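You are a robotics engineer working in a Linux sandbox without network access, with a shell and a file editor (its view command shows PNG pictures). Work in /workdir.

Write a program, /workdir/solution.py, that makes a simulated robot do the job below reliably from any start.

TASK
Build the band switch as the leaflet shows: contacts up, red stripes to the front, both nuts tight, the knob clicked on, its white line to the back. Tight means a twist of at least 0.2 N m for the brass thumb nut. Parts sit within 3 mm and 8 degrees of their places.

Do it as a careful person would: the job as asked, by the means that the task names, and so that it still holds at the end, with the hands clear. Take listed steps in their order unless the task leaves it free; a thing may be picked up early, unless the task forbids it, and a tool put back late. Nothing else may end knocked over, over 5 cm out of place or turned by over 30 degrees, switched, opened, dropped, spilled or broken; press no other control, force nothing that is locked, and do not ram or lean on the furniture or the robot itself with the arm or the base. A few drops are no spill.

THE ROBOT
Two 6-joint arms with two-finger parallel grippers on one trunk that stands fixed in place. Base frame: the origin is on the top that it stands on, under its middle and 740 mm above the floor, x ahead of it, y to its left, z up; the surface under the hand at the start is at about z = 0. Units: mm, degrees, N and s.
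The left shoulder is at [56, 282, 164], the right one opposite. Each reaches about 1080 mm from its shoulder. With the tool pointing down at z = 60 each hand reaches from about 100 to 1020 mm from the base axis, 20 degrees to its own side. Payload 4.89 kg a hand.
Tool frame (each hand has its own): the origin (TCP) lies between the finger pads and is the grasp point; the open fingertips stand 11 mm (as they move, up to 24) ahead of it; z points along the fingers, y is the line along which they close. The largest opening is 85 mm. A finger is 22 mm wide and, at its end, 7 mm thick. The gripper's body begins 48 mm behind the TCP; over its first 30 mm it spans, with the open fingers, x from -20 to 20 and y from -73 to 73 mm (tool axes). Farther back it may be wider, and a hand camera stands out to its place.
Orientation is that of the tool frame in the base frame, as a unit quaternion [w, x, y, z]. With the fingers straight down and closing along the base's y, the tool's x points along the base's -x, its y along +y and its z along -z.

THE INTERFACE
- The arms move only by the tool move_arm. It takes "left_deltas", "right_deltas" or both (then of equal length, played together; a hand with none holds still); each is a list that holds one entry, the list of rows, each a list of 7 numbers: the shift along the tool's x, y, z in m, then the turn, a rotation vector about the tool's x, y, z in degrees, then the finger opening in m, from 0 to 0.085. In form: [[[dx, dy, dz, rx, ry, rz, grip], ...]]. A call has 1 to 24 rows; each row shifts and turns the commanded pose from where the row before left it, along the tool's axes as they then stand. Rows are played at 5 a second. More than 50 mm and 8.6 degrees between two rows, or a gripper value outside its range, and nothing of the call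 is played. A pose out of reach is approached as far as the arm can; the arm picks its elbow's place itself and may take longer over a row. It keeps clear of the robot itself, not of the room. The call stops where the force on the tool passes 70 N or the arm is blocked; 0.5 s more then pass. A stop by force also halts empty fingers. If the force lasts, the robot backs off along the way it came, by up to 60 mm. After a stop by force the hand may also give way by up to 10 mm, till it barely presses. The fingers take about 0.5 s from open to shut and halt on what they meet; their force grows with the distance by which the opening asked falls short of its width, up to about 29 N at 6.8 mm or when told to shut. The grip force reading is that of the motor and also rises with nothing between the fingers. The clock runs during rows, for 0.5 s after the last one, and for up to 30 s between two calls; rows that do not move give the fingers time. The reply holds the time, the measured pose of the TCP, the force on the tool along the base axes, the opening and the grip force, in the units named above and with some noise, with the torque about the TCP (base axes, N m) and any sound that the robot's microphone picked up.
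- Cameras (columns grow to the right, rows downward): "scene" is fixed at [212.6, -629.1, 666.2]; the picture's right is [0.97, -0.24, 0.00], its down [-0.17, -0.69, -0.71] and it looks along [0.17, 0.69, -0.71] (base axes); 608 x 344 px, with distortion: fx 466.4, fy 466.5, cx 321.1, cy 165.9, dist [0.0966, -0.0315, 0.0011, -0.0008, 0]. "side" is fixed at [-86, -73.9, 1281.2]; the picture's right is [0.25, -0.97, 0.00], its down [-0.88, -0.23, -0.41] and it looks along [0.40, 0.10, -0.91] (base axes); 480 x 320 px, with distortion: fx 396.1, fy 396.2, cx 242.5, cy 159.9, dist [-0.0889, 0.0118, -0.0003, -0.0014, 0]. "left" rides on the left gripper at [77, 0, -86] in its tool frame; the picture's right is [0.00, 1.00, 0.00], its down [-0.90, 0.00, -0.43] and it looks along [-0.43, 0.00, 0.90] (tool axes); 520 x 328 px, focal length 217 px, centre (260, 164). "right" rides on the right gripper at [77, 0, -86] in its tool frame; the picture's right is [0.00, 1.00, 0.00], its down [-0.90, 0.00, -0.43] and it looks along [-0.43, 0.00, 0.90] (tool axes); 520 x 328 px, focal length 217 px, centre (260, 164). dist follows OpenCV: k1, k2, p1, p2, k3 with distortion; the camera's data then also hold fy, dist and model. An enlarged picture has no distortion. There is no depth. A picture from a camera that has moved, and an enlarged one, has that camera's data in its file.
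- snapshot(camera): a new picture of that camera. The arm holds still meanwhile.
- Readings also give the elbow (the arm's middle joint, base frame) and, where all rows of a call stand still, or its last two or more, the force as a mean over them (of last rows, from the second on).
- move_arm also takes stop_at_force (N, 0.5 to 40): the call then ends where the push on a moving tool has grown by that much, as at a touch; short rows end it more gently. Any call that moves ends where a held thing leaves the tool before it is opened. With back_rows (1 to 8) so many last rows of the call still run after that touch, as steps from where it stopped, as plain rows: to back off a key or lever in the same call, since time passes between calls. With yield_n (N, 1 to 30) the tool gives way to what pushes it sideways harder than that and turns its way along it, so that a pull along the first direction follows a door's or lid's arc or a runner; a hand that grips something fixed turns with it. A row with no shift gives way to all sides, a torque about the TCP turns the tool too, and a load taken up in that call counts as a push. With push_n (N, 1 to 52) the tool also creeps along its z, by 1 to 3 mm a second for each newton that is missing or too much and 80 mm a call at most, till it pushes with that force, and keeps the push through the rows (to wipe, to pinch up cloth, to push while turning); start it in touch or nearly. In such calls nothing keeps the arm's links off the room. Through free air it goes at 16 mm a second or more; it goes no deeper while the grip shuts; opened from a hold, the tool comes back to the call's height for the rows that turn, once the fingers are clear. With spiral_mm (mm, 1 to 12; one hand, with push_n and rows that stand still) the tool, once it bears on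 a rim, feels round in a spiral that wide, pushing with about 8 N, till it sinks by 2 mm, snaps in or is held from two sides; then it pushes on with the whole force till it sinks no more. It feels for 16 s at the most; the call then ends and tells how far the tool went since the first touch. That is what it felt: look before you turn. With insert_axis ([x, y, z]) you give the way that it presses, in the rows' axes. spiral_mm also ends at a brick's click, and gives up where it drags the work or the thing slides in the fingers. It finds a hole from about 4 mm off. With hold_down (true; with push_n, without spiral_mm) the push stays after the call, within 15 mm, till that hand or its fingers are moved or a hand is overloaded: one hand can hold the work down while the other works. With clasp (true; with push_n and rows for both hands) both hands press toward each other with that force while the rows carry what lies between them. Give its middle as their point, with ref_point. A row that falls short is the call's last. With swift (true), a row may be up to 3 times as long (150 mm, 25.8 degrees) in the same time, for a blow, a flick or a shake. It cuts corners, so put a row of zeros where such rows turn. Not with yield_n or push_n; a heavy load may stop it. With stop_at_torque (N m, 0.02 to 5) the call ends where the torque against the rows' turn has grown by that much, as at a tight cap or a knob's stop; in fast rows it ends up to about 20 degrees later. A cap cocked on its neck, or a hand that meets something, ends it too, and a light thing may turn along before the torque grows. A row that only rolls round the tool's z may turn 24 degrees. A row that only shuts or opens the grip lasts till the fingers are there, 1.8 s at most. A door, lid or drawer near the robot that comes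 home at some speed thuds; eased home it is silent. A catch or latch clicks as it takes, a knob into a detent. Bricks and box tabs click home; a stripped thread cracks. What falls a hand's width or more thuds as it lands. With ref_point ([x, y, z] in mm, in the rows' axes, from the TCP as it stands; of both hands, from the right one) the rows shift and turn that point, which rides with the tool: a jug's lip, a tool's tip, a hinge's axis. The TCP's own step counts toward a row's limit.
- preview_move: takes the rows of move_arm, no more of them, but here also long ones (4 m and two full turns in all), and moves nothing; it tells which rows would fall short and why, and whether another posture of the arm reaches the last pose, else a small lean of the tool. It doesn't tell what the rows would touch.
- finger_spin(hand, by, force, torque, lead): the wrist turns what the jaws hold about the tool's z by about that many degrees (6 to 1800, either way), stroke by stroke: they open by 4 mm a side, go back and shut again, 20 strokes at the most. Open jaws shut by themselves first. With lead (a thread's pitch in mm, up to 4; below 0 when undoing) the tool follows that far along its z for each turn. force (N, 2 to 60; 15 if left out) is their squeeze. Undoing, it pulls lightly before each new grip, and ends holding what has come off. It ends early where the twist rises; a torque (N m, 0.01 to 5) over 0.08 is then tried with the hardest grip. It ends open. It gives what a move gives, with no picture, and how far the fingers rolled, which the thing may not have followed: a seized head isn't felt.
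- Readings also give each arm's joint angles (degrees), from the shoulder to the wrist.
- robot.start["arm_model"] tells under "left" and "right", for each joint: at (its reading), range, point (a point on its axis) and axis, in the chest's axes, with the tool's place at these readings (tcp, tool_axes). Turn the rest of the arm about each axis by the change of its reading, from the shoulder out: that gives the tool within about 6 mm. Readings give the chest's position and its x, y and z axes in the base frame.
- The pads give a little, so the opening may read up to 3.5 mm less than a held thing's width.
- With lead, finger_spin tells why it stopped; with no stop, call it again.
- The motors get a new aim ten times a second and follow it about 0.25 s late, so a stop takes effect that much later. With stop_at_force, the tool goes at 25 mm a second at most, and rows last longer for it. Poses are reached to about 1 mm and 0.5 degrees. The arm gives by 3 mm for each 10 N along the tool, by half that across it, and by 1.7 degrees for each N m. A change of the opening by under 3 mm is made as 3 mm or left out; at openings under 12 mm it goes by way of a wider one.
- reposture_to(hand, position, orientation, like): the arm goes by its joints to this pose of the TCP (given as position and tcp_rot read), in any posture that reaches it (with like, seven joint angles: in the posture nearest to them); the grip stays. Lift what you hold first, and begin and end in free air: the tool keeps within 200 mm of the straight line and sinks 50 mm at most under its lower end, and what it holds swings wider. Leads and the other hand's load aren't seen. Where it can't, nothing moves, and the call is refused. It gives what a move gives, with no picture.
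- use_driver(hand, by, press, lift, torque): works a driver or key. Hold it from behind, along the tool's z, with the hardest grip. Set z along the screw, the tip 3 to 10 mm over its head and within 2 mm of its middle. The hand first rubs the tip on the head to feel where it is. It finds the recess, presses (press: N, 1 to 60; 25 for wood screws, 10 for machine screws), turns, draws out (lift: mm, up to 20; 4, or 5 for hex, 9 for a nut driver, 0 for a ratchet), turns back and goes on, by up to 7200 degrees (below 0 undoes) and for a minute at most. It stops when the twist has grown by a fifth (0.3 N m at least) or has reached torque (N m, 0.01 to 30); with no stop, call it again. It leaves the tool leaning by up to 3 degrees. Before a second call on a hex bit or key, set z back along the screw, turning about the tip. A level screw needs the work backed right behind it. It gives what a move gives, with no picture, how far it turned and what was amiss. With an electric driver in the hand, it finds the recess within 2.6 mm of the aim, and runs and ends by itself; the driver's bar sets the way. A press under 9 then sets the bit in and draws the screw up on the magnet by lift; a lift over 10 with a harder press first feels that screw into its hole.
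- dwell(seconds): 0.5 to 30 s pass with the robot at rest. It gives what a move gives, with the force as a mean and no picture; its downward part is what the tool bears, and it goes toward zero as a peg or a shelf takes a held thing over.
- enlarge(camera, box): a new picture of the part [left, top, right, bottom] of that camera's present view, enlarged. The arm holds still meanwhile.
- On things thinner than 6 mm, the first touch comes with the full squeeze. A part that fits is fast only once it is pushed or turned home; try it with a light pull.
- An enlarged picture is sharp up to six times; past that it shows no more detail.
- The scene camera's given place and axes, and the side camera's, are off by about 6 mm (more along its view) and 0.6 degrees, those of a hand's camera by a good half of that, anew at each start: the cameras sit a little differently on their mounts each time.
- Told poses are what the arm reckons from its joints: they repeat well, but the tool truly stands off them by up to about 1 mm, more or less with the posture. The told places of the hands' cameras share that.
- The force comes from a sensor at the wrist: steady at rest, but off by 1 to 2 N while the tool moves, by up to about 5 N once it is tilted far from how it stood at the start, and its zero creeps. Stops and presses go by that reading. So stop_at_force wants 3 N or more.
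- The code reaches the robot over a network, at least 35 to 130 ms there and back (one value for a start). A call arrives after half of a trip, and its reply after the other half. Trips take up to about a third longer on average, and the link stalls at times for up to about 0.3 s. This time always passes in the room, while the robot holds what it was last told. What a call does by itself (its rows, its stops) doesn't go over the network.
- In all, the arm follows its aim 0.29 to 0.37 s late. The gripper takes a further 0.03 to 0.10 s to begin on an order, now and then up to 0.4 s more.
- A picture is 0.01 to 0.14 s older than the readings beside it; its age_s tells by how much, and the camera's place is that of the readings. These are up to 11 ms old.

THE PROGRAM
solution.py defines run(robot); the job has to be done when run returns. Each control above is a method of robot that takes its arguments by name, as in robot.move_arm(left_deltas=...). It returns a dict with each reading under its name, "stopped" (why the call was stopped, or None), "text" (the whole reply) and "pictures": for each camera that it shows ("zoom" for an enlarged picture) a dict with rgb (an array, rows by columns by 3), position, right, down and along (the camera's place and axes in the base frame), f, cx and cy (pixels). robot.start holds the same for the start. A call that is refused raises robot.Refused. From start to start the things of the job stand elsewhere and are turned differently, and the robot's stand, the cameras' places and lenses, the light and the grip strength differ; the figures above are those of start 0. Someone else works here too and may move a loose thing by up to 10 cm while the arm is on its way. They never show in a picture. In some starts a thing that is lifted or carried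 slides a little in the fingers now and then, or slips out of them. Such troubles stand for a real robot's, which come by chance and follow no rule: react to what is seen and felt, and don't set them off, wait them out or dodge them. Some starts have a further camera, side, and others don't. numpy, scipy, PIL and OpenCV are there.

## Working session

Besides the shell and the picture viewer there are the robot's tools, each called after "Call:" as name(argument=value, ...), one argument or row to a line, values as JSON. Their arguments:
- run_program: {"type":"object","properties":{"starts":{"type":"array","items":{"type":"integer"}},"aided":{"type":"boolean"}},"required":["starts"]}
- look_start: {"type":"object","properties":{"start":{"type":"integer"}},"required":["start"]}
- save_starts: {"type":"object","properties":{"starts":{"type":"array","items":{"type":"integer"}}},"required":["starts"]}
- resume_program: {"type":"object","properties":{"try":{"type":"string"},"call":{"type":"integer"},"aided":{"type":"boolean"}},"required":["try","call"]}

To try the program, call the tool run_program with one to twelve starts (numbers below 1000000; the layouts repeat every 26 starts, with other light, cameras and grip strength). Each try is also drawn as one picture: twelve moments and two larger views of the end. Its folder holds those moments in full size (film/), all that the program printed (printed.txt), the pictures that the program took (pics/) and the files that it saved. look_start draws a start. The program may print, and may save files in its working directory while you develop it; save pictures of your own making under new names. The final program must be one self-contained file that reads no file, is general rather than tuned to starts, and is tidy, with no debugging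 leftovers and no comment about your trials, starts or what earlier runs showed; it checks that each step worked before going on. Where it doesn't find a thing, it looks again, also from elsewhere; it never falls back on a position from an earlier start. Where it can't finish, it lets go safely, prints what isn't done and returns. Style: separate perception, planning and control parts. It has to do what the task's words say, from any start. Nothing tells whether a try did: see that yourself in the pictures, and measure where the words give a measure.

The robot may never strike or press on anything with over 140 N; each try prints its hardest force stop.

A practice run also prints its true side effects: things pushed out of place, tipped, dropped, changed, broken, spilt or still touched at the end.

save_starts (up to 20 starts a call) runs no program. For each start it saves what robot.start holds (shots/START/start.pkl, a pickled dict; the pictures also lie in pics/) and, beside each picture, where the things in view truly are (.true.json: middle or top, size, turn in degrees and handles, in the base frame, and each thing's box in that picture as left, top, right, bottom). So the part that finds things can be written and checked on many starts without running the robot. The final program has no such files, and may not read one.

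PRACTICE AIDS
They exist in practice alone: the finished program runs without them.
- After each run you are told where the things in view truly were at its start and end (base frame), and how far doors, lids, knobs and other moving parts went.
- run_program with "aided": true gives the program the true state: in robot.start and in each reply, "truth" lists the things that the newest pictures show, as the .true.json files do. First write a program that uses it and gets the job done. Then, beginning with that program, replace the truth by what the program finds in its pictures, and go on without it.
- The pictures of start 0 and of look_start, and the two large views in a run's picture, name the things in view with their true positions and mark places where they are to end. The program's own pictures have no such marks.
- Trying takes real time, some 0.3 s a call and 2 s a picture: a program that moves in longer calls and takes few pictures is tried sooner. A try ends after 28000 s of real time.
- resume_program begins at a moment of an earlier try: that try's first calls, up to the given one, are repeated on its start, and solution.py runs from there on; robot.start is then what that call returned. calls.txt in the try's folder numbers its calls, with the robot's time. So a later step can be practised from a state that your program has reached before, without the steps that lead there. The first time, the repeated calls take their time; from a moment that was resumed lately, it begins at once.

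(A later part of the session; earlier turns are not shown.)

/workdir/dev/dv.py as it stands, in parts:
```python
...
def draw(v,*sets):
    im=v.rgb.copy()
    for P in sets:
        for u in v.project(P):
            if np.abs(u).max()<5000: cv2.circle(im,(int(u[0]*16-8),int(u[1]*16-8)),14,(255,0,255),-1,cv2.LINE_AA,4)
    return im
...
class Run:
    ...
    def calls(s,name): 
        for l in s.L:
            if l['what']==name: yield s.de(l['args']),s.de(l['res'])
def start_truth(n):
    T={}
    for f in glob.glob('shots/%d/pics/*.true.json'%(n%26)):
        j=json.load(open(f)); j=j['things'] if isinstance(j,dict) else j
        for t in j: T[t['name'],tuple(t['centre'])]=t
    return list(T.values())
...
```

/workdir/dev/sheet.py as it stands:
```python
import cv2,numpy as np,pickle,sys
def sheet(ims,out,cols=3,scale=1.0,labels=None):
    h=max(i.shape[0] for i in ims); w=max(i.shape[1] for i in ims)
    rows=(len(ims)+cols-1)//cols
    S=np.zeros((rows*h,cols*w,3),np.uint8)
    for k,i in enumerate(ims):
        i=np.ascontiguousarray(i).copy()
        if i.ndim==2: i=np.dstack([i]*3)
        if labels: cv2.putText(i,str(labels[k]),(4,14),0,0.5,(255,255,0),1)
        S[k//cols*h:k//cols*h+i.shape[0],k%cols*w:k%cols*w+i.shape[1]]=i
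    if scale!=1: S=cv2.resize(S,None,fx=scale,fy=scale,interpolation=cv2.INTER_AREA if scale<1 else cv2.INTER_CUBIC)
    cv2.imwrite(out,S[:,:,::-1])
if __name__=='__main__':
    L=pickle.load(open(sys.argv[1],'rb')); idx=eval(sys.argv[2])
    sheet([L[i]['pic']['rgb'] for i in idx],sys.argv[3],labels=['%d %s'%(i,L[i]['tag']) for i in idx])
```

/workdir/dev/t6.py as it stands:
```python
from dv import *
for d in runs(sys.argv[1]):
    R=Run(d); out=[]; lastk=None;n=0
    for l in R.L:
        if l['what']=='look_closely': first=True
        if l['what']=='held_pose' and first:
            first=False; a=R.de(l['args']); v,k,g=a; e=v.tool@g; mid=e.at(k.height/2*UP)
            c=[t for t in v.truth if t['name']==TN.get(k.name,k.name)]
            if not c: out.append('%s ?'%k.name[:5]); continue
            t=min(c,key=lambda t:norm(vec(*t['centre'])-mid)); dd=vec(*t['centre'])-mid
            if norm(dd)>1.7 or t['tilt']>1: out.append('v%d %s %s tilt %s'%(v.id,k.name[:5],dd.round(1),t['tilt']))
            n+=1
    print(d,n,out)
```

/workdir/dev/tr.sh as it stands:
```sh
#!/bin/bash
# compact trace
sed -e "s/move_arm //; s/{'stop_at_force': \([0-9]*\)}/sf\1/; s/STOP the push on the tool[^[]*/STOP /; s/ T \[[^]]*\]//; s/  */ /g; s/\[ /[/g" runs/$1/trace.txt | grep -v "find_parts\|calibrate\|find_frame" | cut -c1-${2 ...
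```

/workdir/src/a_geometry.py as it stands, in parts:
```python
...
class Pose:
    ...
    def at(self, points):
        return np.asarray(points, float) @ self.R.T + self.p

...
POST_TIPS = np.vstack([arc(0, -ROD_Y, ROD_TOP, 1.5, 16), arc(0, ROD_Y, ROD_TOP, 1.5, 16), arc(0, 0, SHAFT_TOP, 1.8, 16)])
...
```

Call:
run_program(
  starts=[112,113,114,115,116,117,118,119,120,121,122,123],
  aided=true,
)

```text
start 112: the program ran to its end; ended at 547 s after 360 calls; force stops 0; side effects: none; picture: runs/019_start112/film.png
truly, at the start (base frame, mm): white wafer middle [322.0, 261.0, 21.0], turned -79.0 degrees; brown wafer middle [235.0, 244.0, 21.0], turned -79.0 degrees; blue dial plate middle [408.0, 278.0, 20.0], turned -79.0 degrees; long white spacer middle [435.0, -61.0, 18.0], turned -88.0 degrees; short brass spacer middle [437.0, -111.0, 15.0], turned -88.0 degrees; long white spacer middle [439.0, -161.0, 18.0], turned -88.0 degrees; long white spacer middle [380.0, -63.0, 18.0], turned -88.0 degrees; short brass spacer middle [382.0, -113.0, 15.0], turned -88.0 degrees; long white spacer middle [384.0, -163.0, 18.0], turned -88.0 degrees; brass thumb nut middle [184.0, 2.0, 7.0], turned -101.0 degrees; brass thumb nut middle [316.0, -163.0, 7.0], turned -85.0 degrees; pointer knob middle [251.0, -241.0, 11.0], turned -80.0 degrees; leaflet middle [625.0, 67.0, 133.0], turned -90.0 degrees; peg board middle [410.0, -112.0, 9.0], turned -88.0 degrees; switch part carton middle [670.0, 520.0, 35.0], turned -85.0 degrees; wafer rest middle [322.0, 261.0, 9.0], turned -79.0 degrees
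truly, at the end (base frame, mm): white wafer middle [301.0, 51.0, 30.0], turned -89.0 degrees; brown wafer middle [301.0, 51.0, 55.0], turned -90.0 degrees; blue dial plate middle [301.0, 51.0, 79.0], turned -90.0 degrees; long white spacer middle [300.0, 11.0, 68.0], turned -87.0 degrees; short brass spacer middle [301.0, 11.0, 21.0], turned -89.0 degrees; long white spacer middle [301.0, 11.0, 43.0], turned -88.0 degrees; long white spacer middle [301.0, 91.0, 68.0], turned -71.0 degrees; short brass spacer middle [301.0, 91.0, 21.0], turned -71.0 degrees; long white spacer middle [301.0, 90.0, 43.0], turned -87.0 degrees; brass thumb nut middle [301.0, 11.0, 92.0], turned -102.0 degrees; brass thumb nut middle [301.0, 91.0, 92.0], turned -147.0 degrees; pointer knob middle [301.0, 51.0, 98.0], turned -91.0 degrees; peg board middle [410.0, -112.0, 9.0], turned -88.0 degrees
the thumb nut is not in the fingers; trying again
The band switch is built.

start 113: the program ran to its end; ended at 507 s after 319 calls; force stops 0; side effects: none; picture: runs/019_start113/film.png
truly, at the start (base frame, mm): white wafer middle [294.0, 283.0, 21.0], turned -69.0 degrees; brown wafer middle [212.0, 251.0, 21.0], turned -69.0 degrees; blue dial plate middle [377.0, 314.0, 20.0], turned -69.0 degrees; long white spacer middle [436.0, -91.0, 18.0], turned -93.0 degrees; short brass spacer middle [433.0, -141.0, 15.0], turned -93.0 degrees; long white spacer middle [430.0, -191.0, 18.0], turned -93.0 degrees; long white spacer middle [381.0, -88.0, 18.0], turned -93.0 degrees; short brass spacer middle [378.0, -138.0, 15.0], turned -93.0 degrees; long white spacer middle [375.0, -188.0, 18.0], turned -93.0 degrees; brass thumb nut middle [250.0, -126.0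, 7.0], turned -70.0 degrees; brass thumb nut middle [257.0, -61.0, 7.0], turned -92.0 degrees; pointer knob middle [186.0, -115.0, 11.0], turned -73.0 degrees; leaflet middle [627.0, 2.0, 133.0], turned -92.0 degrees; wafer rest middle [294.0, 283.0, 9.0], turned -69.0 degrees; switch frame middle [300.0, 50.0, 55.0], turned -90.0 degrees; peg board middle [406.0, -140.0, 9.0], turned -93.0 degrees
truly, at the end (base frame, mm): white wafer middle [299.0, 50.0, 30.0], turned -90.0 degrees; brown wafer middle [300.0, 51.0, 55.0], turned -90.0 degrees; blue dial plate middle [300.0, 50.0, 79.0], turned -90.0 degrees; long white spacer middle [300.0, 11.0, 43.0], turned -93.0 degrees; short brass spacer middle [299.0, 11.0, 21.0], turned -94.0 degrees; long white spacer middle [300.0, 11.0, 68.0], turned -94.0 degrees; short brass spacer middle [300.0, 90.0, 21.0], turned -93.0 degrees; brass thumb nut middle [300.0, 11.0, 92.0], turned -84.0 degrees; brass thumb nut middle [299.0, 91.0, 92.0], turned 178.0 degrees; pointer knob middle [300.0, 51.0, 98.0], turned -90.0 degrees; peg board middle [405.0, -140.0, 9.0], turned -93.0 degrees
The band switch is built.

start 114: the program ran to its end; ended at 552 s after 375 calls; force stops 0; side effects: none; picture: runs/019_start114/film.png
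truly, at the start (base frame, mm): white wafer middle [248.0, 211.0, 21.0], turned -68.0 degrees; brown wafer middle [166.0, 178.0, 21.0], turned -68.0 degrees; blue dial plate middle [330.0, 243.0, 20.0], turned -68.0 degrees; long white spacer middle [436.0, -100.0, 18.0], turned -74.0 degrees; short brass spacer middle [450.0, -148.0, 15.0], turned -74.0 degrees; long white spacer middle [464.0, -196.0, 18.0], turned -74.0 degrees; long white spacer middle [383.0, -115.0, 18.0], turned -74.0 degrees; short brass spacer middle [397.0, -163.0, 15.0], turned -74.0 degrees; long white spacer middle [411.0, -211.0, 18.0], turned -74.0 degrees; brass thumb nut middle [249.0, -108.0, 7.0], turned -127.0 degrees; brass thumb nut middle [281.0, -189.0, 7.0], turned -67.0 degrees; pointer knob middle [281.0, -249.0, 11.0], turned -75.0 degrees; leaflet middle [634.0, 0.0, 133.0], turned -90.0 degrees; switch frame middle [300.0, 0.0, 55.0], turned -90.0 degrees; wafer rest middle [248.0, 211.0, 9.0], turned -68.0 degrees; switch part carton middle [670.0, 470.0, 35.0], turned -85.0 degrees
truly, at the end (base frame, mm): white wafer middle [300.0, 0.0, 30.0], turned -90.0 degrees; brown wafer middle [300.0, 0.0, 55.0], turned -91.0 degrees; blue dial plate middle [301.0, 1.0, 79.0], turned -90.0 degrees; long white spacer middle [300.0, 40.0, 43.0], turned -70.0 degrees; short brass spacer middle [300.0, 40.0, 21.0], turned -70.0 degrees; long white spacer middle [300.0, -40.0, 43.0], turned -72.0 degrees; long white spacer middle [301.0, 40.0, 68.0], turned -59.0 degrees; short brass spacer middle [300.0, -39.0, 21.0], turned -64.0 degrees; long white spacer middle [300.0, -40.0, 68.0], turned -67.0 degrees; brass thumb nut middle [300.0, -40.0, 92.0], turned -143.0 degrees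; brass thumb nut middle [300.0, 40.0, 92.0], turned -67.0 degrees; pointer knob middle [300.0, 0.0, 98.0], turned -91.0 degrees; peg board middle [424.0, -156.0, 9.0], turned -73.0 degrees
The band switch is built.

start 115: the program ran to its end; ended at 528 s after 323 calls; force stops 0; side effects: none; picture: runs/019_start115/film.png
truly, at the start (base frame, mm): white wafer middle [260.0, 268.0, 21.0], turned -69.0 degrees; brown wafer middle [177.0, 236.0, 21.0], turned -69.0 degrees; blue dial plate middle [342.0, 299.0, 20.0], turned -69.0 degrees; long white spacer middle [479.0, -148.0, 18.0], turned -121.0 degrees; short brass spacer middle [453.0, -191.0, 15.0], turned -121.0 degrees; long white spacer middle [427.0, -233.0, 18.0], turned -121.0 degrees; long white spacer middle [432.0, -119.0, 18.0], turned -121.0 degrees; short brass spacer middle [406.0, -162.0, 15.0], turned -121.0 degrees; long white spacer middle [380.0, -205.0, 18.0], turned -121.0 degrees; brass thumb nut middle [389.0, -16.0, 7.0], turned -55.0 degrees; brass thumb nut middle [279.0, -117.0, 7.0], turned -101.0 degrees; pointer knob middle [306.0, -248.0, 11.0], turned -109.0 degrees; leaflet middle [634.0, 50.0, 133.0], turned -90.0 degrees; peg board middle [430.0, -176.0, 9.0], turned -121.0 degrees; switch part carton middle [670.0, 520.0, 35.0], turned -85.0 degrees
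truly, at the end (base frame, mm): white wafer middle [300.0, 50.0, 30.0], turned -90.0 degrees; brown wafer middle [300.0, 50.0, 55.0], turned -90.0 degrees; blue dial plate middle [300.0, 50.0, 79.0], turned -91.0 degrees; long white spacer middle [299.0, 10.0, 43.0], turned -112.0 degrees; short brass spacer middle [299.0, 10.0, 21.0], turned -113.0 degrees; long white spacer middle [300.0, 10.0, 68.0], turned -120.0 degrees; long white spacer middle [300.0, 90.0, 68.0], turned -120.0 degrees; brass thumb nut middle [300.0, 10.0, 92.0], turned -57.0 degrees; brass thumb nut middle [300.0, 90.0, 92.0], turned -148.0 degrees; pointer knob middle [300.0, 50.0, 98.0], turned -91.0 degrees; peg board middle [430.0, -176.0, 9.0], turned -121.0 degrees
The band switch is built.

start 116: the program ran to its end; ended at 497 s after 328 calls; force stops 0; side effects: none; picture: runs/019_start116/film.png
truly, at the start (base frame, mm): white wafer middle [252.0, 244.0, 21.0], turned -108.0 degrees; brown wafer middle [169.0, 272.0, 21.0], turned -108.0 degrees; blue dial plate middle [336.0, 217.0, 20.0], turned -108.0 degrees; long white spacer middle [424.0, -145.0, 18.0], turned -62.0 degrees; short brass spacer middle [447.0, -189.0, 15.0], turned -62.0 degrees; long white spacer middle [471.0, -233.0, 18.0], turned -62.0 degrees; long white spacer middle [375.0, -171.0, 18.0], turned -62.0 degrees; short brass spacer middle [399.0, -215.0, 15.0], turned -62.0 degrees; long white spacer middle [423.0, -259.0, 18.0], turned -62.0 degrees; brass thumb nut middle [192.0, -96.0, 7.0], turned -85.0 degrees; brass thumb nut middle [301.0, -101.0, 7.0], turned -77.0 degrees; pointer knob middle [304.0, -231.0, 11.0], turned -126.0 degrees; leaflet middle [629.0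, 116.0, 133.0], turned -91.0 degrees; peg board middle [423.0, -202.0, 9.0], turned -62.0 degrees; switch frame middle [300.0, 50.0, 55.0], turned -90.0 degrees
truly, at the end (base frame, mm): white wafer middle [300.0, 50.0, 30.0], turned -89.0 degrees; brown wafer middle [300.0, 51.0, 55.0], turned -90.0 degrees; blue dial plate middle [300.0, 51.0, 79.0], turned -90.0 degrees; long white spacer middle [300.0, 90.0, 68.0], turned -64.0 degrees; short brass spacer middle [300.0, 11.0, 21.0], turned -64.0 degrees; long white spacer middle [300.0, 91.0, 43.0], turned -67.0 degrees; long white spacer middle [300.0, 10.0, 43.0], turned -64.0 degrees; short brass spacer middle [301.0, 90.0, 21.0], turned -62.0 degrees; long white spacer middle [300.0, 11.0, 68.0], turned -65.0 degrees; brass thumb nut middle [300.0, 91.0, 92.0], turned -84.0 degrees; brass thumb nut middle [300.0, 11.0, 92.0], turned -70.0 degrees; pointer knob middle [300.0, 51.0, 98.0], turned -92.0 degrees; peg board middle [423.0, -202.0, 9.0], turned -62.0 degrees; leaflet middle [629.0, 116.0, 133.0], turned -91.0 degrees
The band switch is built.

start 117: the program ran to its end; ended at 517 s after 345 calls; force stops 0; side effects: none; picture: runs/019_start117/film.png
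truly, at the start (base frame, mm): white wafer middle [350.0, 234.0, 21.0], turned -76.0 degrees; brown wafer middle [264.0, 213.0, 21.0], turned -76.0 degrees; blue dial plate middle [435.0, 255.0, 20.0], turned -76.0 degrees; long white spacer middle [480.0, -71.0, 18.0], turned -89.0 degrees; short brass spacer middle [481.0, -121.0, 15.0], turned -89.0 degrees; long white spacer middle [481.0, -171.0, 18.0], turned -89.0 degrees; long white spacer middle [425.0, -72.0, 18.0], turned -89.0 degrees; short brass spacer middle [426.0, -122.0, 15.0], turned -89.0 degrees; long white spacer middle [426.0, -172.0, 18.0], turned -89.0 degrees; brass thumb nut middle [183.0, -43.0, 7.0], turned -68.0 degrees; brass thumb nut middle [234.0, -122.0, 7.0], turned -86.0 degrees; pointer knob middle [205.0, -215.0, 11.0], turned -76.0 degrees; switch part carton middle [670.0, 520.0, 35.0], turned -85.0 degrees; peg board middle [453.0, -122.0, 9.0], turned -89.0 degrees; leaflet middle [634.0, 50.0, 133.0], turned -90.0 degrees; wafer rest middle [350.0, 234.0, 9.0], turned -76.0 degrees
truly, at the end (base frame, mm): white wafer middle [300.0, 49.0, 30.0], turned -90.0 degrees; brown wafer middle [300.0, 50.0, 55.0], turned -90.0 degrees; blue dial plate middle [300.0, 50.0, 79.0], turned -90.0 degrees; short brass spacer middle [301.0, 10.0, 21.0], turned -90.0 degrees; long white spacer middle [301.0, 10.0, 43.0], turned -89.0 degrees; long white spacer middle [300.0, 10.0, 68.0], turned -89.0 degrees; brass thumb nut middle [300.0, 10.0, 92.0], turned -81.0 degrees; brass thumb nut middle [300.0, 90.0, 92.0], turned -84.0 degrees; pointer knob middle [300.0, 50.0, 98.0], turned -91.0 degrees; peg board middle [453.0, -122.0, 9.0], turned -89.0 degrees
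the thumb nut is no longer where it was; trying again
The band switch is built.

start 118: the program ran to its end; ended at 504 s after 319 calls; force stops 0; side effects: none; picture: runs/019_start118/film.png
truly, at the start (base frame, mm): white wafer middle [267.0, 228.0, 21.0], turned -84.0 degrees; brown wafer middle [179.0, 219.0, 21.0], turned -84.0 degrees; blue dial plate middle [354.0, 237.0, 20.0], turned -84.0 degrees; long white spacer middle [448.0, -144.0, 18.0], turned -84.0 degrees; short brass spacer middle [453.0, -194.0, 15.0], turned -84.0 degrees; long white spacer middle [459.0, -244.0, 18.0], turned -84.0 degrees; long white spacer middle [393.0, -150.0, 18.0], turned -84.0 degrees; short brass spacer middle [399.0, -200.0, 15.0], turned -84.0 degrees; long white spacer middle [404.0, -250.0, 18.0], turned -84.0 degrees; brass thumb nut middle [192.0, -69.0, 7.0], turned -53.0 degrees; brass thumb nut middle [291.0, -135.0, 7.0], turned -121.0 degrees; pointer knob middle [265.0, -247.0, 11.0], turned -94.0 degrees; leaflet middle [627.0, 52.0, 133.0], turned -91.0 degrees; peg board middle [426.0, -197.0, 9.0], turned -84.0 degrees; wafer rest middle [267.0, 228.0, 9.0], turned -84.0 degrees; switch frame middle [300.0, 50.0, 55.0], turned -90.0 degrees
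truly, at the end (base frame, mm): white wafer middle [300.0, 50.0, 30.0], turned -90.0 degrees; brown wafer middle [301.0, 50.0, 55.0], turned -90.0 degrees; blue dial plate middle [301.0, 50.0, 79.0], turned -90.0 degrees; long white spacer middle [301.0, 10.0, 43.0], turned -83.0 degrees; short brass spacer middle [301.0, 11.0, 21.0], turned -83.0 degrees; long white spacer middle [301.0, 11.0, 68.0], turned -82.0 degrees; long white spacer middle [300.0, 90.0, 68.0], turned -82.0 degrees; short brass spacer middle [301.0, 90.0, 21.0], turned -84.0 degrees; brass thumb nut middle [300.0, 90.0, 92.0], turned -54.0 degrees; brass thumb nut middle [301.0, 10.0, 92.0], turned -135.0 degrees; pointer knob middle [300.0, 50.0, 98.0], turned -90.0 degrees; peg board middle [426.0, -197.0, 9.0], turned -84.0 degrees
The band switch is built.

start 119: the program ran to its end; ended at 520 s after 328 calls; force stops 0; side effects: none; picture: runs/019_start119/film.png
truly, at the start (base frame, mm): white wafer middle [256.0, 299.0, 21.0], turned -102.0 degrees; brown wafer middle [170.0, 317.0, 21.0], turned -102.0 degrees; blue dial plate middle [342.0, 281.0, 20.0], turned -102.0 degrees; long white spacer middle [441.0, -112.0, 18.0], turned -84.0 degrees; short brass spacer middle [446.0, -162.0, 15.0], turned -84.0 degrees; long white spacer middle [452.0, -212.0, 18.0], turned -84.0 degrees; long white spacer middle [386.0, -118.0, 18.0], turned -84.0 degrees; short brass spacer middle [392.0, -168.0, 15.0], turned -84.0 degrees; long white spacer middle [397.0, -218.0, 18.0], turned -84.0 degrees; brass thumb nut middle [297.0, -89.0, 7.0], turned -61.0 degrees; brass thumb nut middle [393.0, -36.0, 7.0], turned -94.0 degrees; pointer knob middle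 [258.0, -193.0, 11.0], turned -101.0 degrees; leaflet middle [626.0, 42.0, 133.0], turned -89.0 degrees; peg board middle [419.0, -165.0, 9.0], turned -84.0 degrees; switch part carton middle [670.0, 520.0, 35.0], turned -85.0 degrees; wafer rest middle [256.0, 299.0, 9.0], turned -102.0 degrees
truly, at the end (base frame, mm): white wafer middle [300.0, 50.0, 30.0], turned -90.0 degrees; brown wafer middle [300.0, 51.0, 55.0], turned -90.0 degrees; blue dial plate middle [299.0, 50.0, 79.0], turned -90.0 degrees; long white spacer middle [300.0, 91.0, 43.0], turned -82.0 degrees; short brass spacer middle [300.0, 11.0, 21.0], turned -83.0 degrees; long white spacer middle [300.0, 11.0, 43.0], turned -82.0 degrees; long white spacer middle [300.0, 91.0, 68.0], turned -68.0 degrees; short brass spacer middle [300.0, 90.0, 21.0], turned -80.0 degrees; long white spacer middle [300.0, 11.0, 68.0], turned -83.0 degrees; brass thumb nut middle [300.0, 91.0, 92.0], turned 24.0 degrees; brass thumb nut middle [300.0, 11.0, 92.0], turned -94.0 degrees; pointer knob middle [300.0, 51.0, 98.0], turned -90.0 degrees; peg board middle [419.0, -165.0, 9.0], turned -84.0 degrees
The band switch is built.

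start 120: the program ran to its end; ended at 509 s after 318 calls; force stops 0; side effects: none; picture: runs/019_start120/film.png
truly, at the start (base frame, mm): white wafer middle [277.0, 241.0, 21.0], turned -95.0 degrees; brown wafer middle [189.0, 249.0, 21.0], turned -95.0 degrees; blue dial plate middle [364.0, 233.0, 20.0], turned -95.0 degrees; long white spacer middle [492.0, -72.0, 18.0], turned -88.0 degrees; short brass spacer middle [494.0, -122.0, 15.0], turned -88.0 degrees; long white spacer middle [496.0, -172.0, 18.0], turned -88.0 degrees; long white spacer middle [437.0, -74.0, 18.0], turned -88.0 degrees; short brass spacer middle [439.0, -124.0, 15.0], turned -88.0 degrees; long white spacer middle [441.0, -174.0, 18.0], turned -88.0 degrees; brass thumb nut middle [197.0, -101.0, 7.0], turned -90.0 degrees; brass thumb nut middle [181.0, -41.0, 7.0], turned -57.0 degrees; pointer knob middle [225.0, -151.0, 11.0], turned -67.0 degrees; peg board middle [466.0, -123.0, 9.0], turned -88.0 degrees; leaflet middle [634.0, 50.0, 133.0], turned -90.0 degrees; switch part carton middle [670.0, 520.0, 35.0], turned -85.0 degrees; wafer rest middle [277.0, 241.0, 9.0], turned -95.0 degrees
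truly, at the end (base frame, mm): white wafer middle [300.0, 50.0, 30.0], turned -90.0 degrees; brown wafer middle [299.0, 50.0, 55.0], turned -90.0 degrees; blue dial plate middle [300.0, 50.0, 79.0], turned -90.0 degrees; long white spacer middle [300.0, 10.0, 68.0], turned -88.0 degrees; short brass spacer middle [300.0, 11.0, 21.0], turned -88.0 degrees; long white spacer middle [300.0, 10.0, 43.0], turned -88.0 degrees; brass thumb nut middle [300.0, 90.0, 92.0], turned -80.0 degrees; brass thumb nut middle [300.0, 10.0, 92.0], turned -68.0 degrees; pointer knob middle [300.0, 50.0, 98.0], turned -90.0 degrees; peg board middle [466.0, -123.0, 9.0], turned -88.0 degrees
The band switch is built.

start 121: the program ran to its end; ended at 508 s after 317 calls; force stops 0; side effects: none; picture: runs/019_start121/film.png
truly, at the start (base frame, mm): white wafer middle [320.0, 285.0, 21.0], turned -98.0 degrees; brown wafer middle [233.0, 298.0, 21.0], turned -98.0 degrees; blue dial plate middle [407.0, 272.0, 20.0], turned -98.0 degrees; long white spacer middle [447.0, -89.0, 18.0], turned -94.0 degrees; short brass spacer middle [444.0, -138.0, 15.0], turned -94.0 degrees; long white spacer middle [441.0, -188.0, 18.0], turned -94.0 degrees; long white spacer middle [392.0, -85.0, 18.0], turned -94.0 degrees; short brass spacer middle [389.0, -135.0, 15.0], turned -94.0 degrees; long white spacer middle [386.0, -185.0, 18.0], turned -94.0 degrees; brass thumb nut middle [430.0, 24.0, 7.0], turned -94.0 degrees; brass thumb nut middle [297.0, -133.0, 7.0], turned -120.0 degrees; pointer knob middle [314.0, -224.0, 11.0], turned -104.0 degrees; switch part carton middle [670.0, 520.0, 35.0], turned -85.0 degrees; leaflet middle [624.0, 59.0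, 133.0], turned -90.0 degrees; peg board middle [417.0, -137.0, 9.0], turned -94.0 degrees; wafer rest middle [320.0, 285.0, 9.0], turned -98.0 degrees
truly, at the end (base frame, mm): white wafer middle [301.0, 50.0, 30.0], turned -90.0 degrees; brown wafer middle [300.0, 50.0, 55.0], turned -91.0 degrees; blue dial plate middle [300.0, 49.0, 79.0], turned -91.0 degrees; long white spacer middle [300.0, 9.0, 43.0], turned -95.0 degrees; short brass spacer middle [301.0, 90.0, 21.0], turned -92.0 degrees; long white spacer middle [300.0, 10.0, 68.0], turned -95.0 degrees; long white spacer middle [301.0, 89.0, 43.0], turned -94.0 degrees; short brass spacer middle [301.0, 10.0, 21.0], turned -94.0 degrees; long white spacer middle [300.0, 90.0, 68.0], turned -95.0 degrees; brass thumb nut middle [300.0, 10.0, 92.0], turned -95.0 degrees; brass thumb nut middle [301.0, 90.0, 92.0], turned -66.0 degrees; pointer knob middle [300.0, 50.0, 98.0], turned -91.0 degrees; peg board middle [417.0, -137.0, 9.0], turned -94.0 degrees
The band switch is built.

start 122: the program ran to its end; ended at 504 s after 319 calls; force stops 0; side effects: none; picture: runs/019_start122/film.png
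truly, at the start (base frame, mm): white wafer middle [321.0, 265.0, 21.0], turned -84.0 degrees; brown wafer middle [234.0, 256.0, 21.0], turned -84.0 degrees; blue dial plate middle [409.0, 273.0, 20.0], turned -84.0 degrees; long white spacer middle [489.0, -138.0, 18.0], turned -106.0 degrees; short brass spacer middle [475.0, -186.0, 15.0], turned -106.0 degrees; long white spacer middle [461.0, -234.0, 18.0], turned -106.0 degrees; long white spacer middle [437.0, -123.0, 18.0], turned -106.0 degrees; short brass spacer middle [422.0, -171.0, 15.0], turned -106.0 degrees; long white spacer middle [408.0, -219.0, 18.0], turned -106.0 degrees; brass thumb nut middle [274.0, -98.0, 7.0], turned -74.0 degrees; brass thumb nut middle [388.0, -24.0, 7.0], turned -122.0 degrees; pointer knob middle [278.0, -233.0, 11.0], turned -126.0 degrees; leaflet middle [634.0, 50.0, 133.0], turned -90.0 degrees; wafer rest middle [321.0, 265.0, 9.0], turned -84.0 degrees; switch frame middle [300.0, 50.0, 55.0], turned -90.0 degrees; peg board middle [449.0, -179.0, 9.0], turned -106.0 degrees
truly, at the end (base frame, mm): white wafer middle [299.0, 49.0, 30.0], turned -90.0 degrees; brown wafer middle [300.0, 49.0, 55.0], turned -90.0 degrees; blue dial plate middle [299.0, 50.0, 79.0], turned -90.0 degrees; long white spacer middle [300.0, 9.0, 43.0], turned -108.0 degrees; long white spacer middle [299.0, 10.0, 68.0], turned -107.0 degrees; short brass spacer middle [300.0, 10.0, 21.0], turned -110.0 degrees; brass thumb nut middle [300.0, 90.0, 92.0], turned -112.0 degrees; brass thumb nut middle [300.0, 10.0, 92.0], turned -120.0 degrees; pointer knob middle [300.0, 50.0, 98.0], turned -90.0 degrees; peg board middle [449.0, -179.0, 9.0], turned -106.0 degrees
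The band switch is built.

start 123: the program ran to its end; ended at 493 s after 319 calls; force stops 0; side effects: none; picture: runs/019_start123/film.png
truly, at the start (base frame, mm): white wafer middle [279.0, 207.0, 21.0], turned -69.0 degrees; brown wafer middle [196.0, 176.0, 21.0], turned -69.0 degrees; blue dial plate middle [361.0, 239.0, 20.0], turned -69.0 degrees; long white spacer middle [449.0, -80.0, 18.0], turned -97.0 degrees; short brass spacer middle [443.0, -130.0, 15.0], turned -97.0 degrees; long white spacer middle [437.0, -179.0, 18.0], turned -97.0 degrees; long white spacer middle [394.0, -73.0, 18.0], turned -97.0 degrees; short brass spacer middle [388.0, -123.0, 15.0], turned -97.0 degrees; long white spacer middle [382.0, -173.0, 18.0], turned -97.0 degrees; brass thumb nut middle [433.0, -13.0, 7.0], turned -55.0 degrees; brass thumb nut middle [318.0, -181.0, 7.0], turned -98.0 degrees; pointer knob middle [393.0, -255.0, 11.0], turned -53.0 degrees; switch part carton middle [670.0, 470.0, 35.0], turned -85.0 degrees; peg board middle [416.0, -126.0, 9.0], turned -97.0 degrees; leaflet middle [634.0, 0.0, 133.0], turned -90.0 degrees; wafer rest middle [279.0, 207.0, 9.0], turned -69.0 degrees
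truly, at the end (base frame, mm): white wafer middle [301.0, -1.0, 30.0], turned -91.0 degrees; brown wafer middle [301.0, -1.0, 55.0], turned -90.0 degrees; blue dial plate middle [301.0, 0.0, 79.0], turned -90.0 degrees; long white spacer middle [300.0, -41.0, 43.0], turned -97.0 degrees; short brass spacer middle [301.0, -41.0, 21.0], turned -98.0 degrees; long white spacer middle [301.0, 39.0, 43.0], turned -98.0 degrees; long white spacer middle [300.0, -40.0, 68.0], turned -99.0 degrees; short brass spacer middle [300.0, 39.0, 21.0], turned -82.0 degrees; long white spacer middle [301.0, 39.0, 68.0], turned -81.0 degrees; brass thumb nut middle [301.0, 40.0, 92.0], turned -58.0 degrees; brass thumb nut middle [300.0, -40.0, 92.0], turned -100.0 degrees; pointer knob middle [300.0, 0.0, 98.0], turned -90.0 degrees; peg board middle [416.0, -126.0, 9.0], turned -97.0 degrees
The band switch is built.
```

```bash
cd /workdir; PYTHONPATH=$PYTHONPATH:dev python dev/t6.py '019*' | grep -v "\[\]"; dev/tr.sh 019_start112 | grep -B12 -A14 TROUBLE | cut -c1-150; dev/tr.sh 019_start117 | grep -B4 -A3 TROUBLE | cut -c1-150; grep find_parts runs/019_start112/trace.txt | tail -1
```

```text
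runs/019_start112 12 ['v21 white [-0.1 -1.3  1.1] tilt 1']
runs/019_start113 12 ['v18 short [ 0.1 -1.1  1.3] tilt 0', 'v42 thumb [ 0.3 -0.1  0.3] tilt 3']
runs/019_start114 12 ['v15 short [-0.  -1.5 -0.9] tilt 0', 'v21 white [-0.2 -5.2  2.9] tilt 0', 'v47 thumb [-0.   0.8 -0.9] tilt 5']
runs/019_start116 12 ['v15 short [ 0.6 -1.5  0.4] tilt 1']
runs/019_start117 12 ['v42 thumb [ 0.3  0.2 -0.1] tilt 2']
runs/019_start118 12 ['v45 thumb [-0.2 -0.5  0.4] tilt 2']
runs/019_start121 12 ['v45 thumb [ 0.2 -1.7  1. ] tilt 0']
runs/019_start122 12 ['v45 thumb [-0.2  0.6 -0.6] tilt 2']
runs/019_start123 12 ['v45 thumb [ 0.7 -0.7 -0.5] tilt 2']
[276 434] track v40 [0.12 -0.04 0. ] -0.04
[278 436] close v41 <thumb nut [183.83 1.36 0. ] yaw 0.0 tilt 0.0 q0.73> [-0.43 0. 0. ]
[280 439] right sf6 p [183.9, -6.9, 26.5] F [-1.4, -0.3, -0.5] gap 41.1 0.0 
[284 444] held v42 thumb nut shift [0.02 0.1 -0. ] turn [-0. -0. 0.] q 0.79
[289 450] right sf6 p [300.7, 1.6, 112.1] F [-2.0, -1.2, -0.1] gap 24.9 40.7 STOP stopped in row 5 (right hand): the force on the tool changed by as m
[289 450] lower True
[291 452] DO thumb nut on the left rod
[292 452] choose (<right take 90 place 90 cost 0.0 lean 35>, <thumb nut [315.98 -162.69 0. ] yaw 0.0 tilt 0.0 q0.58>)
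[295 460] track v43 [0.25 0.21 0. ] 0.00
[297 463] close v44 <thumb nut [315.62 -162.57 0. ] yaw 0.0 tilt 0.0 q0.84> [-0.36 0.12 0. ]
[300 467] right sf6 p [316.1, -154.0, 27.7] F [-0.1, 1.4, 1.7] gap 40.8 0.0 
[302 470] right {} p [316.2, -153.3, 42.8] F [-0.6, 1.2, 1.1] gap 0.0 25.4 STOP stopped in row 4 (right hand): the held thing left the tool; the comma
[302 470] TROUBLE in take the thumb nut is not in the fingers
[317 479] choose (<right take 90 place 90 cost 0.0 lean 35>, <thumb nut [304.87 -167.06 0. ] yaw 0.0 tilt 0.0 q0.54>)
[319 486] track v47 [-0.11 0.16 0. ] 0.04
[321 489] close v48 <thumb nut [304.65 -166.81 0. ] yaw 0.0 tilt 0.0 q0.85> [-0.21 0.25 0. ]
[325 494] right sf6 p [304.6, -158.7, 27.3] F [-0.4, 0.9, 1.4] gap 40.8 0.1 
[329 500] held v49 thumb nut shift [-0. 0.02 -0. ] turn [0. -0. 0.] q 0.72
[334 506] right sf6 p [300.6, 99.2, 112.8] F [-1.9, -0.3, 3.1] gap 24.9 41.2 
[334 506] lower True
[336 508] DO knob
[337 508] choose (<right take 104 place 90 cost 0.2 lean 35>, <knob [251.78 -241.03 0. ] yaw 13.9 tilt 0.0 q0.67>)
[339 510] track v50 [0.48 0.11 0. ] -0.42
[341 514] close v51 <knob [251.75 -240.6 0. ] yaw 10.0 tilt 0.0 q0.70> [-0.03 0.44 0. ]
[343 517] right sf6 p [250.4, -232.2, 27.6] F [-0.4, 0.6, 1.5] gap 45.6 0.2 
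[347 524] held v52 knob shift [0.38 -0.6 -0. ] turn [0. 0. 0.72] q 0.64
[352 531] right sf6 p [300.7, 59.5, 115.9] F [0.0, -0.8, 6.3] gap 30.0 41.0 
[279 428] DO thumb nut on the left rod
[280 428] choose (<right take 105 place 90 cost 0.2 lean 35>, <thumb nut [233.96 -121.69 0. ] yaw 0.0 tilt 0.0 q0.68>)
[283 435] track v43 [-0.6 0.41 0. ] 0.27
[285 438] close v44 None None
[285 438] TROUBLE in take the thumb nut is no longer where it was
[300 448] choose (<right take 90 place 90 cost 0.0 lean 35>, <thumb nut [270.62 -206.31 0. ] yaw 0.0 tilt 0.0 q0.73>)
[302 454] track v47 [-0.01 -0.18 0. ] -0.08
[304 458] close v48 <thumb nut [270.11 -206.63 0. ] yaw 0.0 tilt 0.0 q0.97> [-0.51 -0.33 0. ]
[316 479]   find_parts (v45, v46) (<knob [ 251.78 -241.03    0.  ] yaw 13.9 tilt 0.0 q0.67>, <thumb nut [ 304.87 -167.06    0.  ] yaw 0.0 tilt 0.0 q0.54>)
```

```bash
cd /workdir && cat > dev/t10.py <<'E'
from dv import *
R=Run(sys.argv[1]); ims=[]
for i,((v,frame,cov),res) in enumerate(R.calls('track_frame')): ims.append(draw(v,res.at(POST_TIPS[:,:3])))
sheet(ims[:12],'pics/a.png',4,.9)
E
PYTHONPATH=$PYTHONPATH:dev python dev/t10.py runs/019_start116; for d in runs/018* runs/019*; do echo -n "${d#*start}:$(grep -o "gap 2[45].[0-9] [0-9.]*" $d/trace.txt | tail -1 | cut -d' ' -f3) "; done; grep -h finger_spin runs/014_start1/trace.txt | cut -c1-330 | head -4
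```

```text
100:37.8 101:43.5 102:40.8 103:34.8 104: 105:37.0 106:30.1 107:24.7 108:39.3 109:26.1 110:37.9 111: 112:41.2 113:25.8 114:41.6 115:27.7 116:40.9 117:29.9 118:33.7 119:28.4 120:34.6 121:27.7 122:26.0 123:27.2 [344 548]     finger_spin right {'hand': 'right', 'by': 1800, 'force': 15, 'torque': 0.3, 'lead': 0.8} p [299.8, 10.6, 108.9] F [0.2, -0.1, 0.8] T [0.03, 0.02, 0.01] gap 36.0 0.1    920.0
[345 619]     finger_spin right {'hand': 'right', 'by': 1800, 'force': 15, 'torque': 0.3, 'lead': 0.8} p [300.8, 10.0, 106.4] F [-0.1, -0.4, 0.7] T [0.04, 0.0, 0.0] gap 35.6 0.1    1080.0
[346 651]     finger_spin right {'hand': 'right', 'by': 1800, 'force': 15, 'torque': 0.3, 'lead': 0.8} p [299.8, 9.9, 105.5] F [0.4, -0.5, 0.7] T [0.08, 0.06, -0.01] gap 36.0 0.0 STOP the twist at the wrist rose to the torque asked for  182.0
[372 746]     finger_spin right {'hand': 'right', 'by': 1800, 'force': 15, 'torque': 0.3, 'lead': 0.8} p [300.4, 90.0, 110.2] F [0.0, -0.5, 0.9] T [0.08, -0.01, 0.01] gap 38.4 0.0    1090.0
```

View /workdir/pics/a.png

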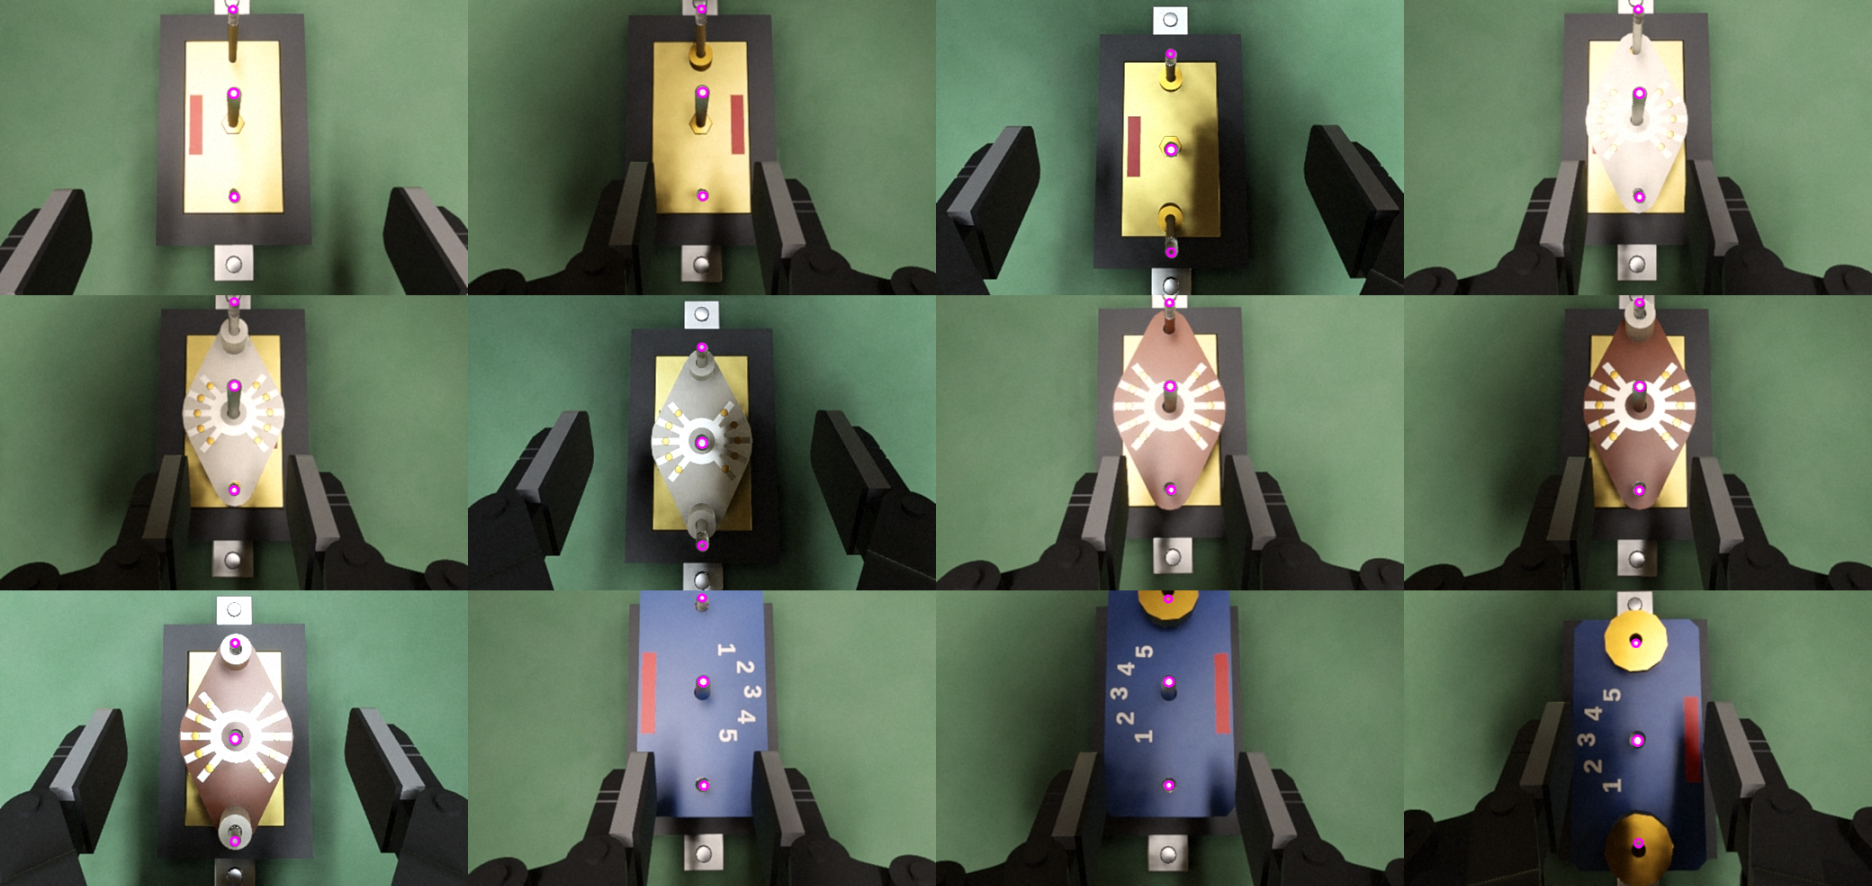

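```bash
cd /workdir && ls pics | head -50; ls runs/002_start1 runs/004_start0 runs/004_start0/pics | head -40; python - <<'E'
import json,glob
print({t['tilt'] for f in glob.glob('shots/*/pics/*.true.json') for t in json.load(open(f))['things']})
E
```

```text
a.png
b.png
c.png
leaf.png
runs/002_start1:
pics

runs/004_start0:
calls.txt
film
film.png
pics
printed.txt
solution.py

runs/004_start0/pics:
000_left.json
000_left.png
000_right.json
000_right.png
000_scene.json
000_scene.png
000_side.json
000_side.png
005_right.json
005_right.png
006_zoom.json
006_zoom.png
007_zoom.json
007_zoom.png
008_zoom.json
008_zoom.png
009_zoom.json
009_zoom.png
010_zoom.json
010_zoom.png
012_zoom.json
012_zoom.png
014_zoom.json
014_zoom.png
{0}
```

View /workdir/pics/leaf.png

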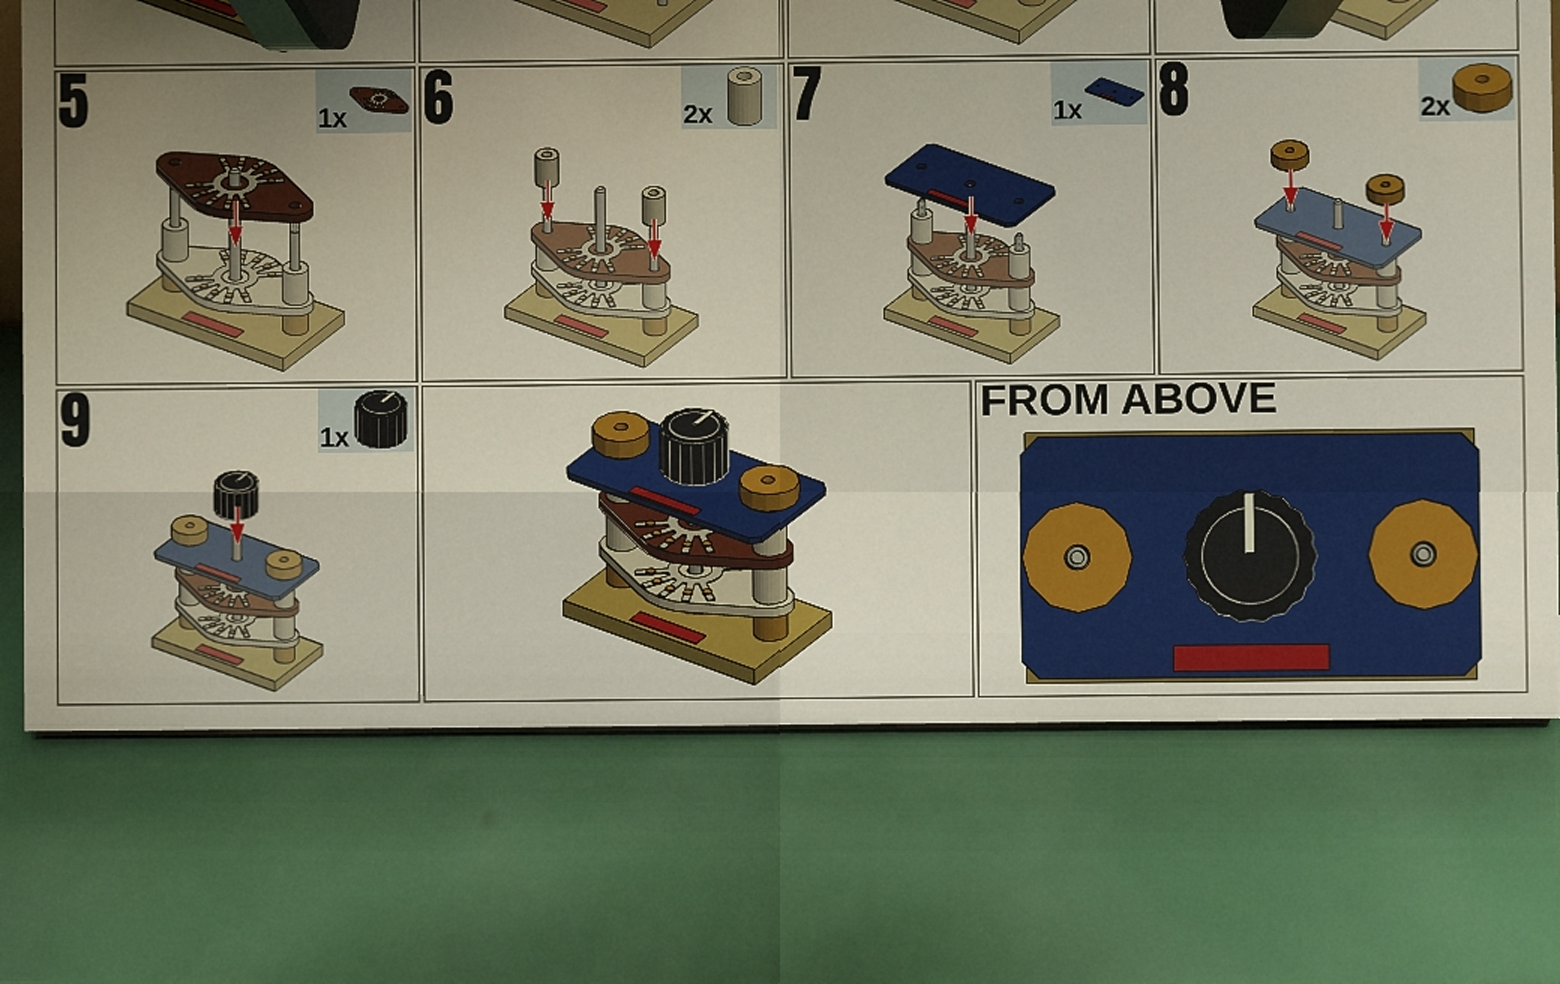

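```bash
cd /workdir && cat > dev/t11.py <<'E'
from dv import *
ims=[];lab=[]
for n in range(26):
    best=None
    for f in glob.glob('shots/%d/pics/*.true.json'%n):
        for t in json.load(open(f))['things']:
            if t['name']=='leaflet':
                b=t['box']; a=(b[2]-b[0])*(b[3]-b[1])
                if 'scene' in f: best=(f,b)
    if not best: continue
    im=cv2.imread(best[0].replace('.true.json','.png'))[:,:,::-1]; b=best[1]
    ims.append(cv2.resize(im[max(b[1],0):b[3],max(b[0],0):b[2]],(280,260),interpolation=cv2.INTER_CUBIC)); lab.append(n)
sheet(ims,'pics/a.png',7,1,lab)
E
PYTHONPATH=$PYTHONPATH:dev python dev/t11.py; cat dev/e1.py | head -12; grep -n "move_arm\|enlarge" runs/004_start0/solution.py | head
```

```text
def run(robot):
    L=Arm(robot,'left');Rr=Arm(robot,'right')
    r=L.go([330,330,300]); print(r['text']); print(r.keys(), list(r['pictures']))
    r=Rr.go([400,-100,300]); print(r['text'])
    r=Rr.go([440,50,250],Ry(-35)@DOWN); print(r['text'])
    r=robot.snapshot(camera='right'); print(r['text'])
    for box in ([110,20,410,210],[110,20,260,115],[260,20,410,115],[110,115,260,210],[260,115,410,210]):
        r=robot.enlarge(camera='right',box=box); print(r['text'], r['pictures']['zoom']['rgb'].shape)
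    r=Rr.go([330,50,200],DOWN); print(r['text'])
    r=robot.enlarge(camera='right',box=[180,20,340,160])
    r=L.go([350,260,130]); print(r['text'])
    r=robot.enlarge(camera='left',box=[150,20,370,200])
26:            s.last=s.r.move_arm(**{s.side+'_deltas':[rows[i:i+24]]},**kw)
35:        r=robot.enlarge(camera='right',box=box); print(r['text'], r['pictures']['zoom']['rgb'].shape)
37:    r=robot.enlarge(camera='right',box=[180,20,340,160])
39:    r=robot.enlarge(camera='left',box=[150,20,370,200])
```

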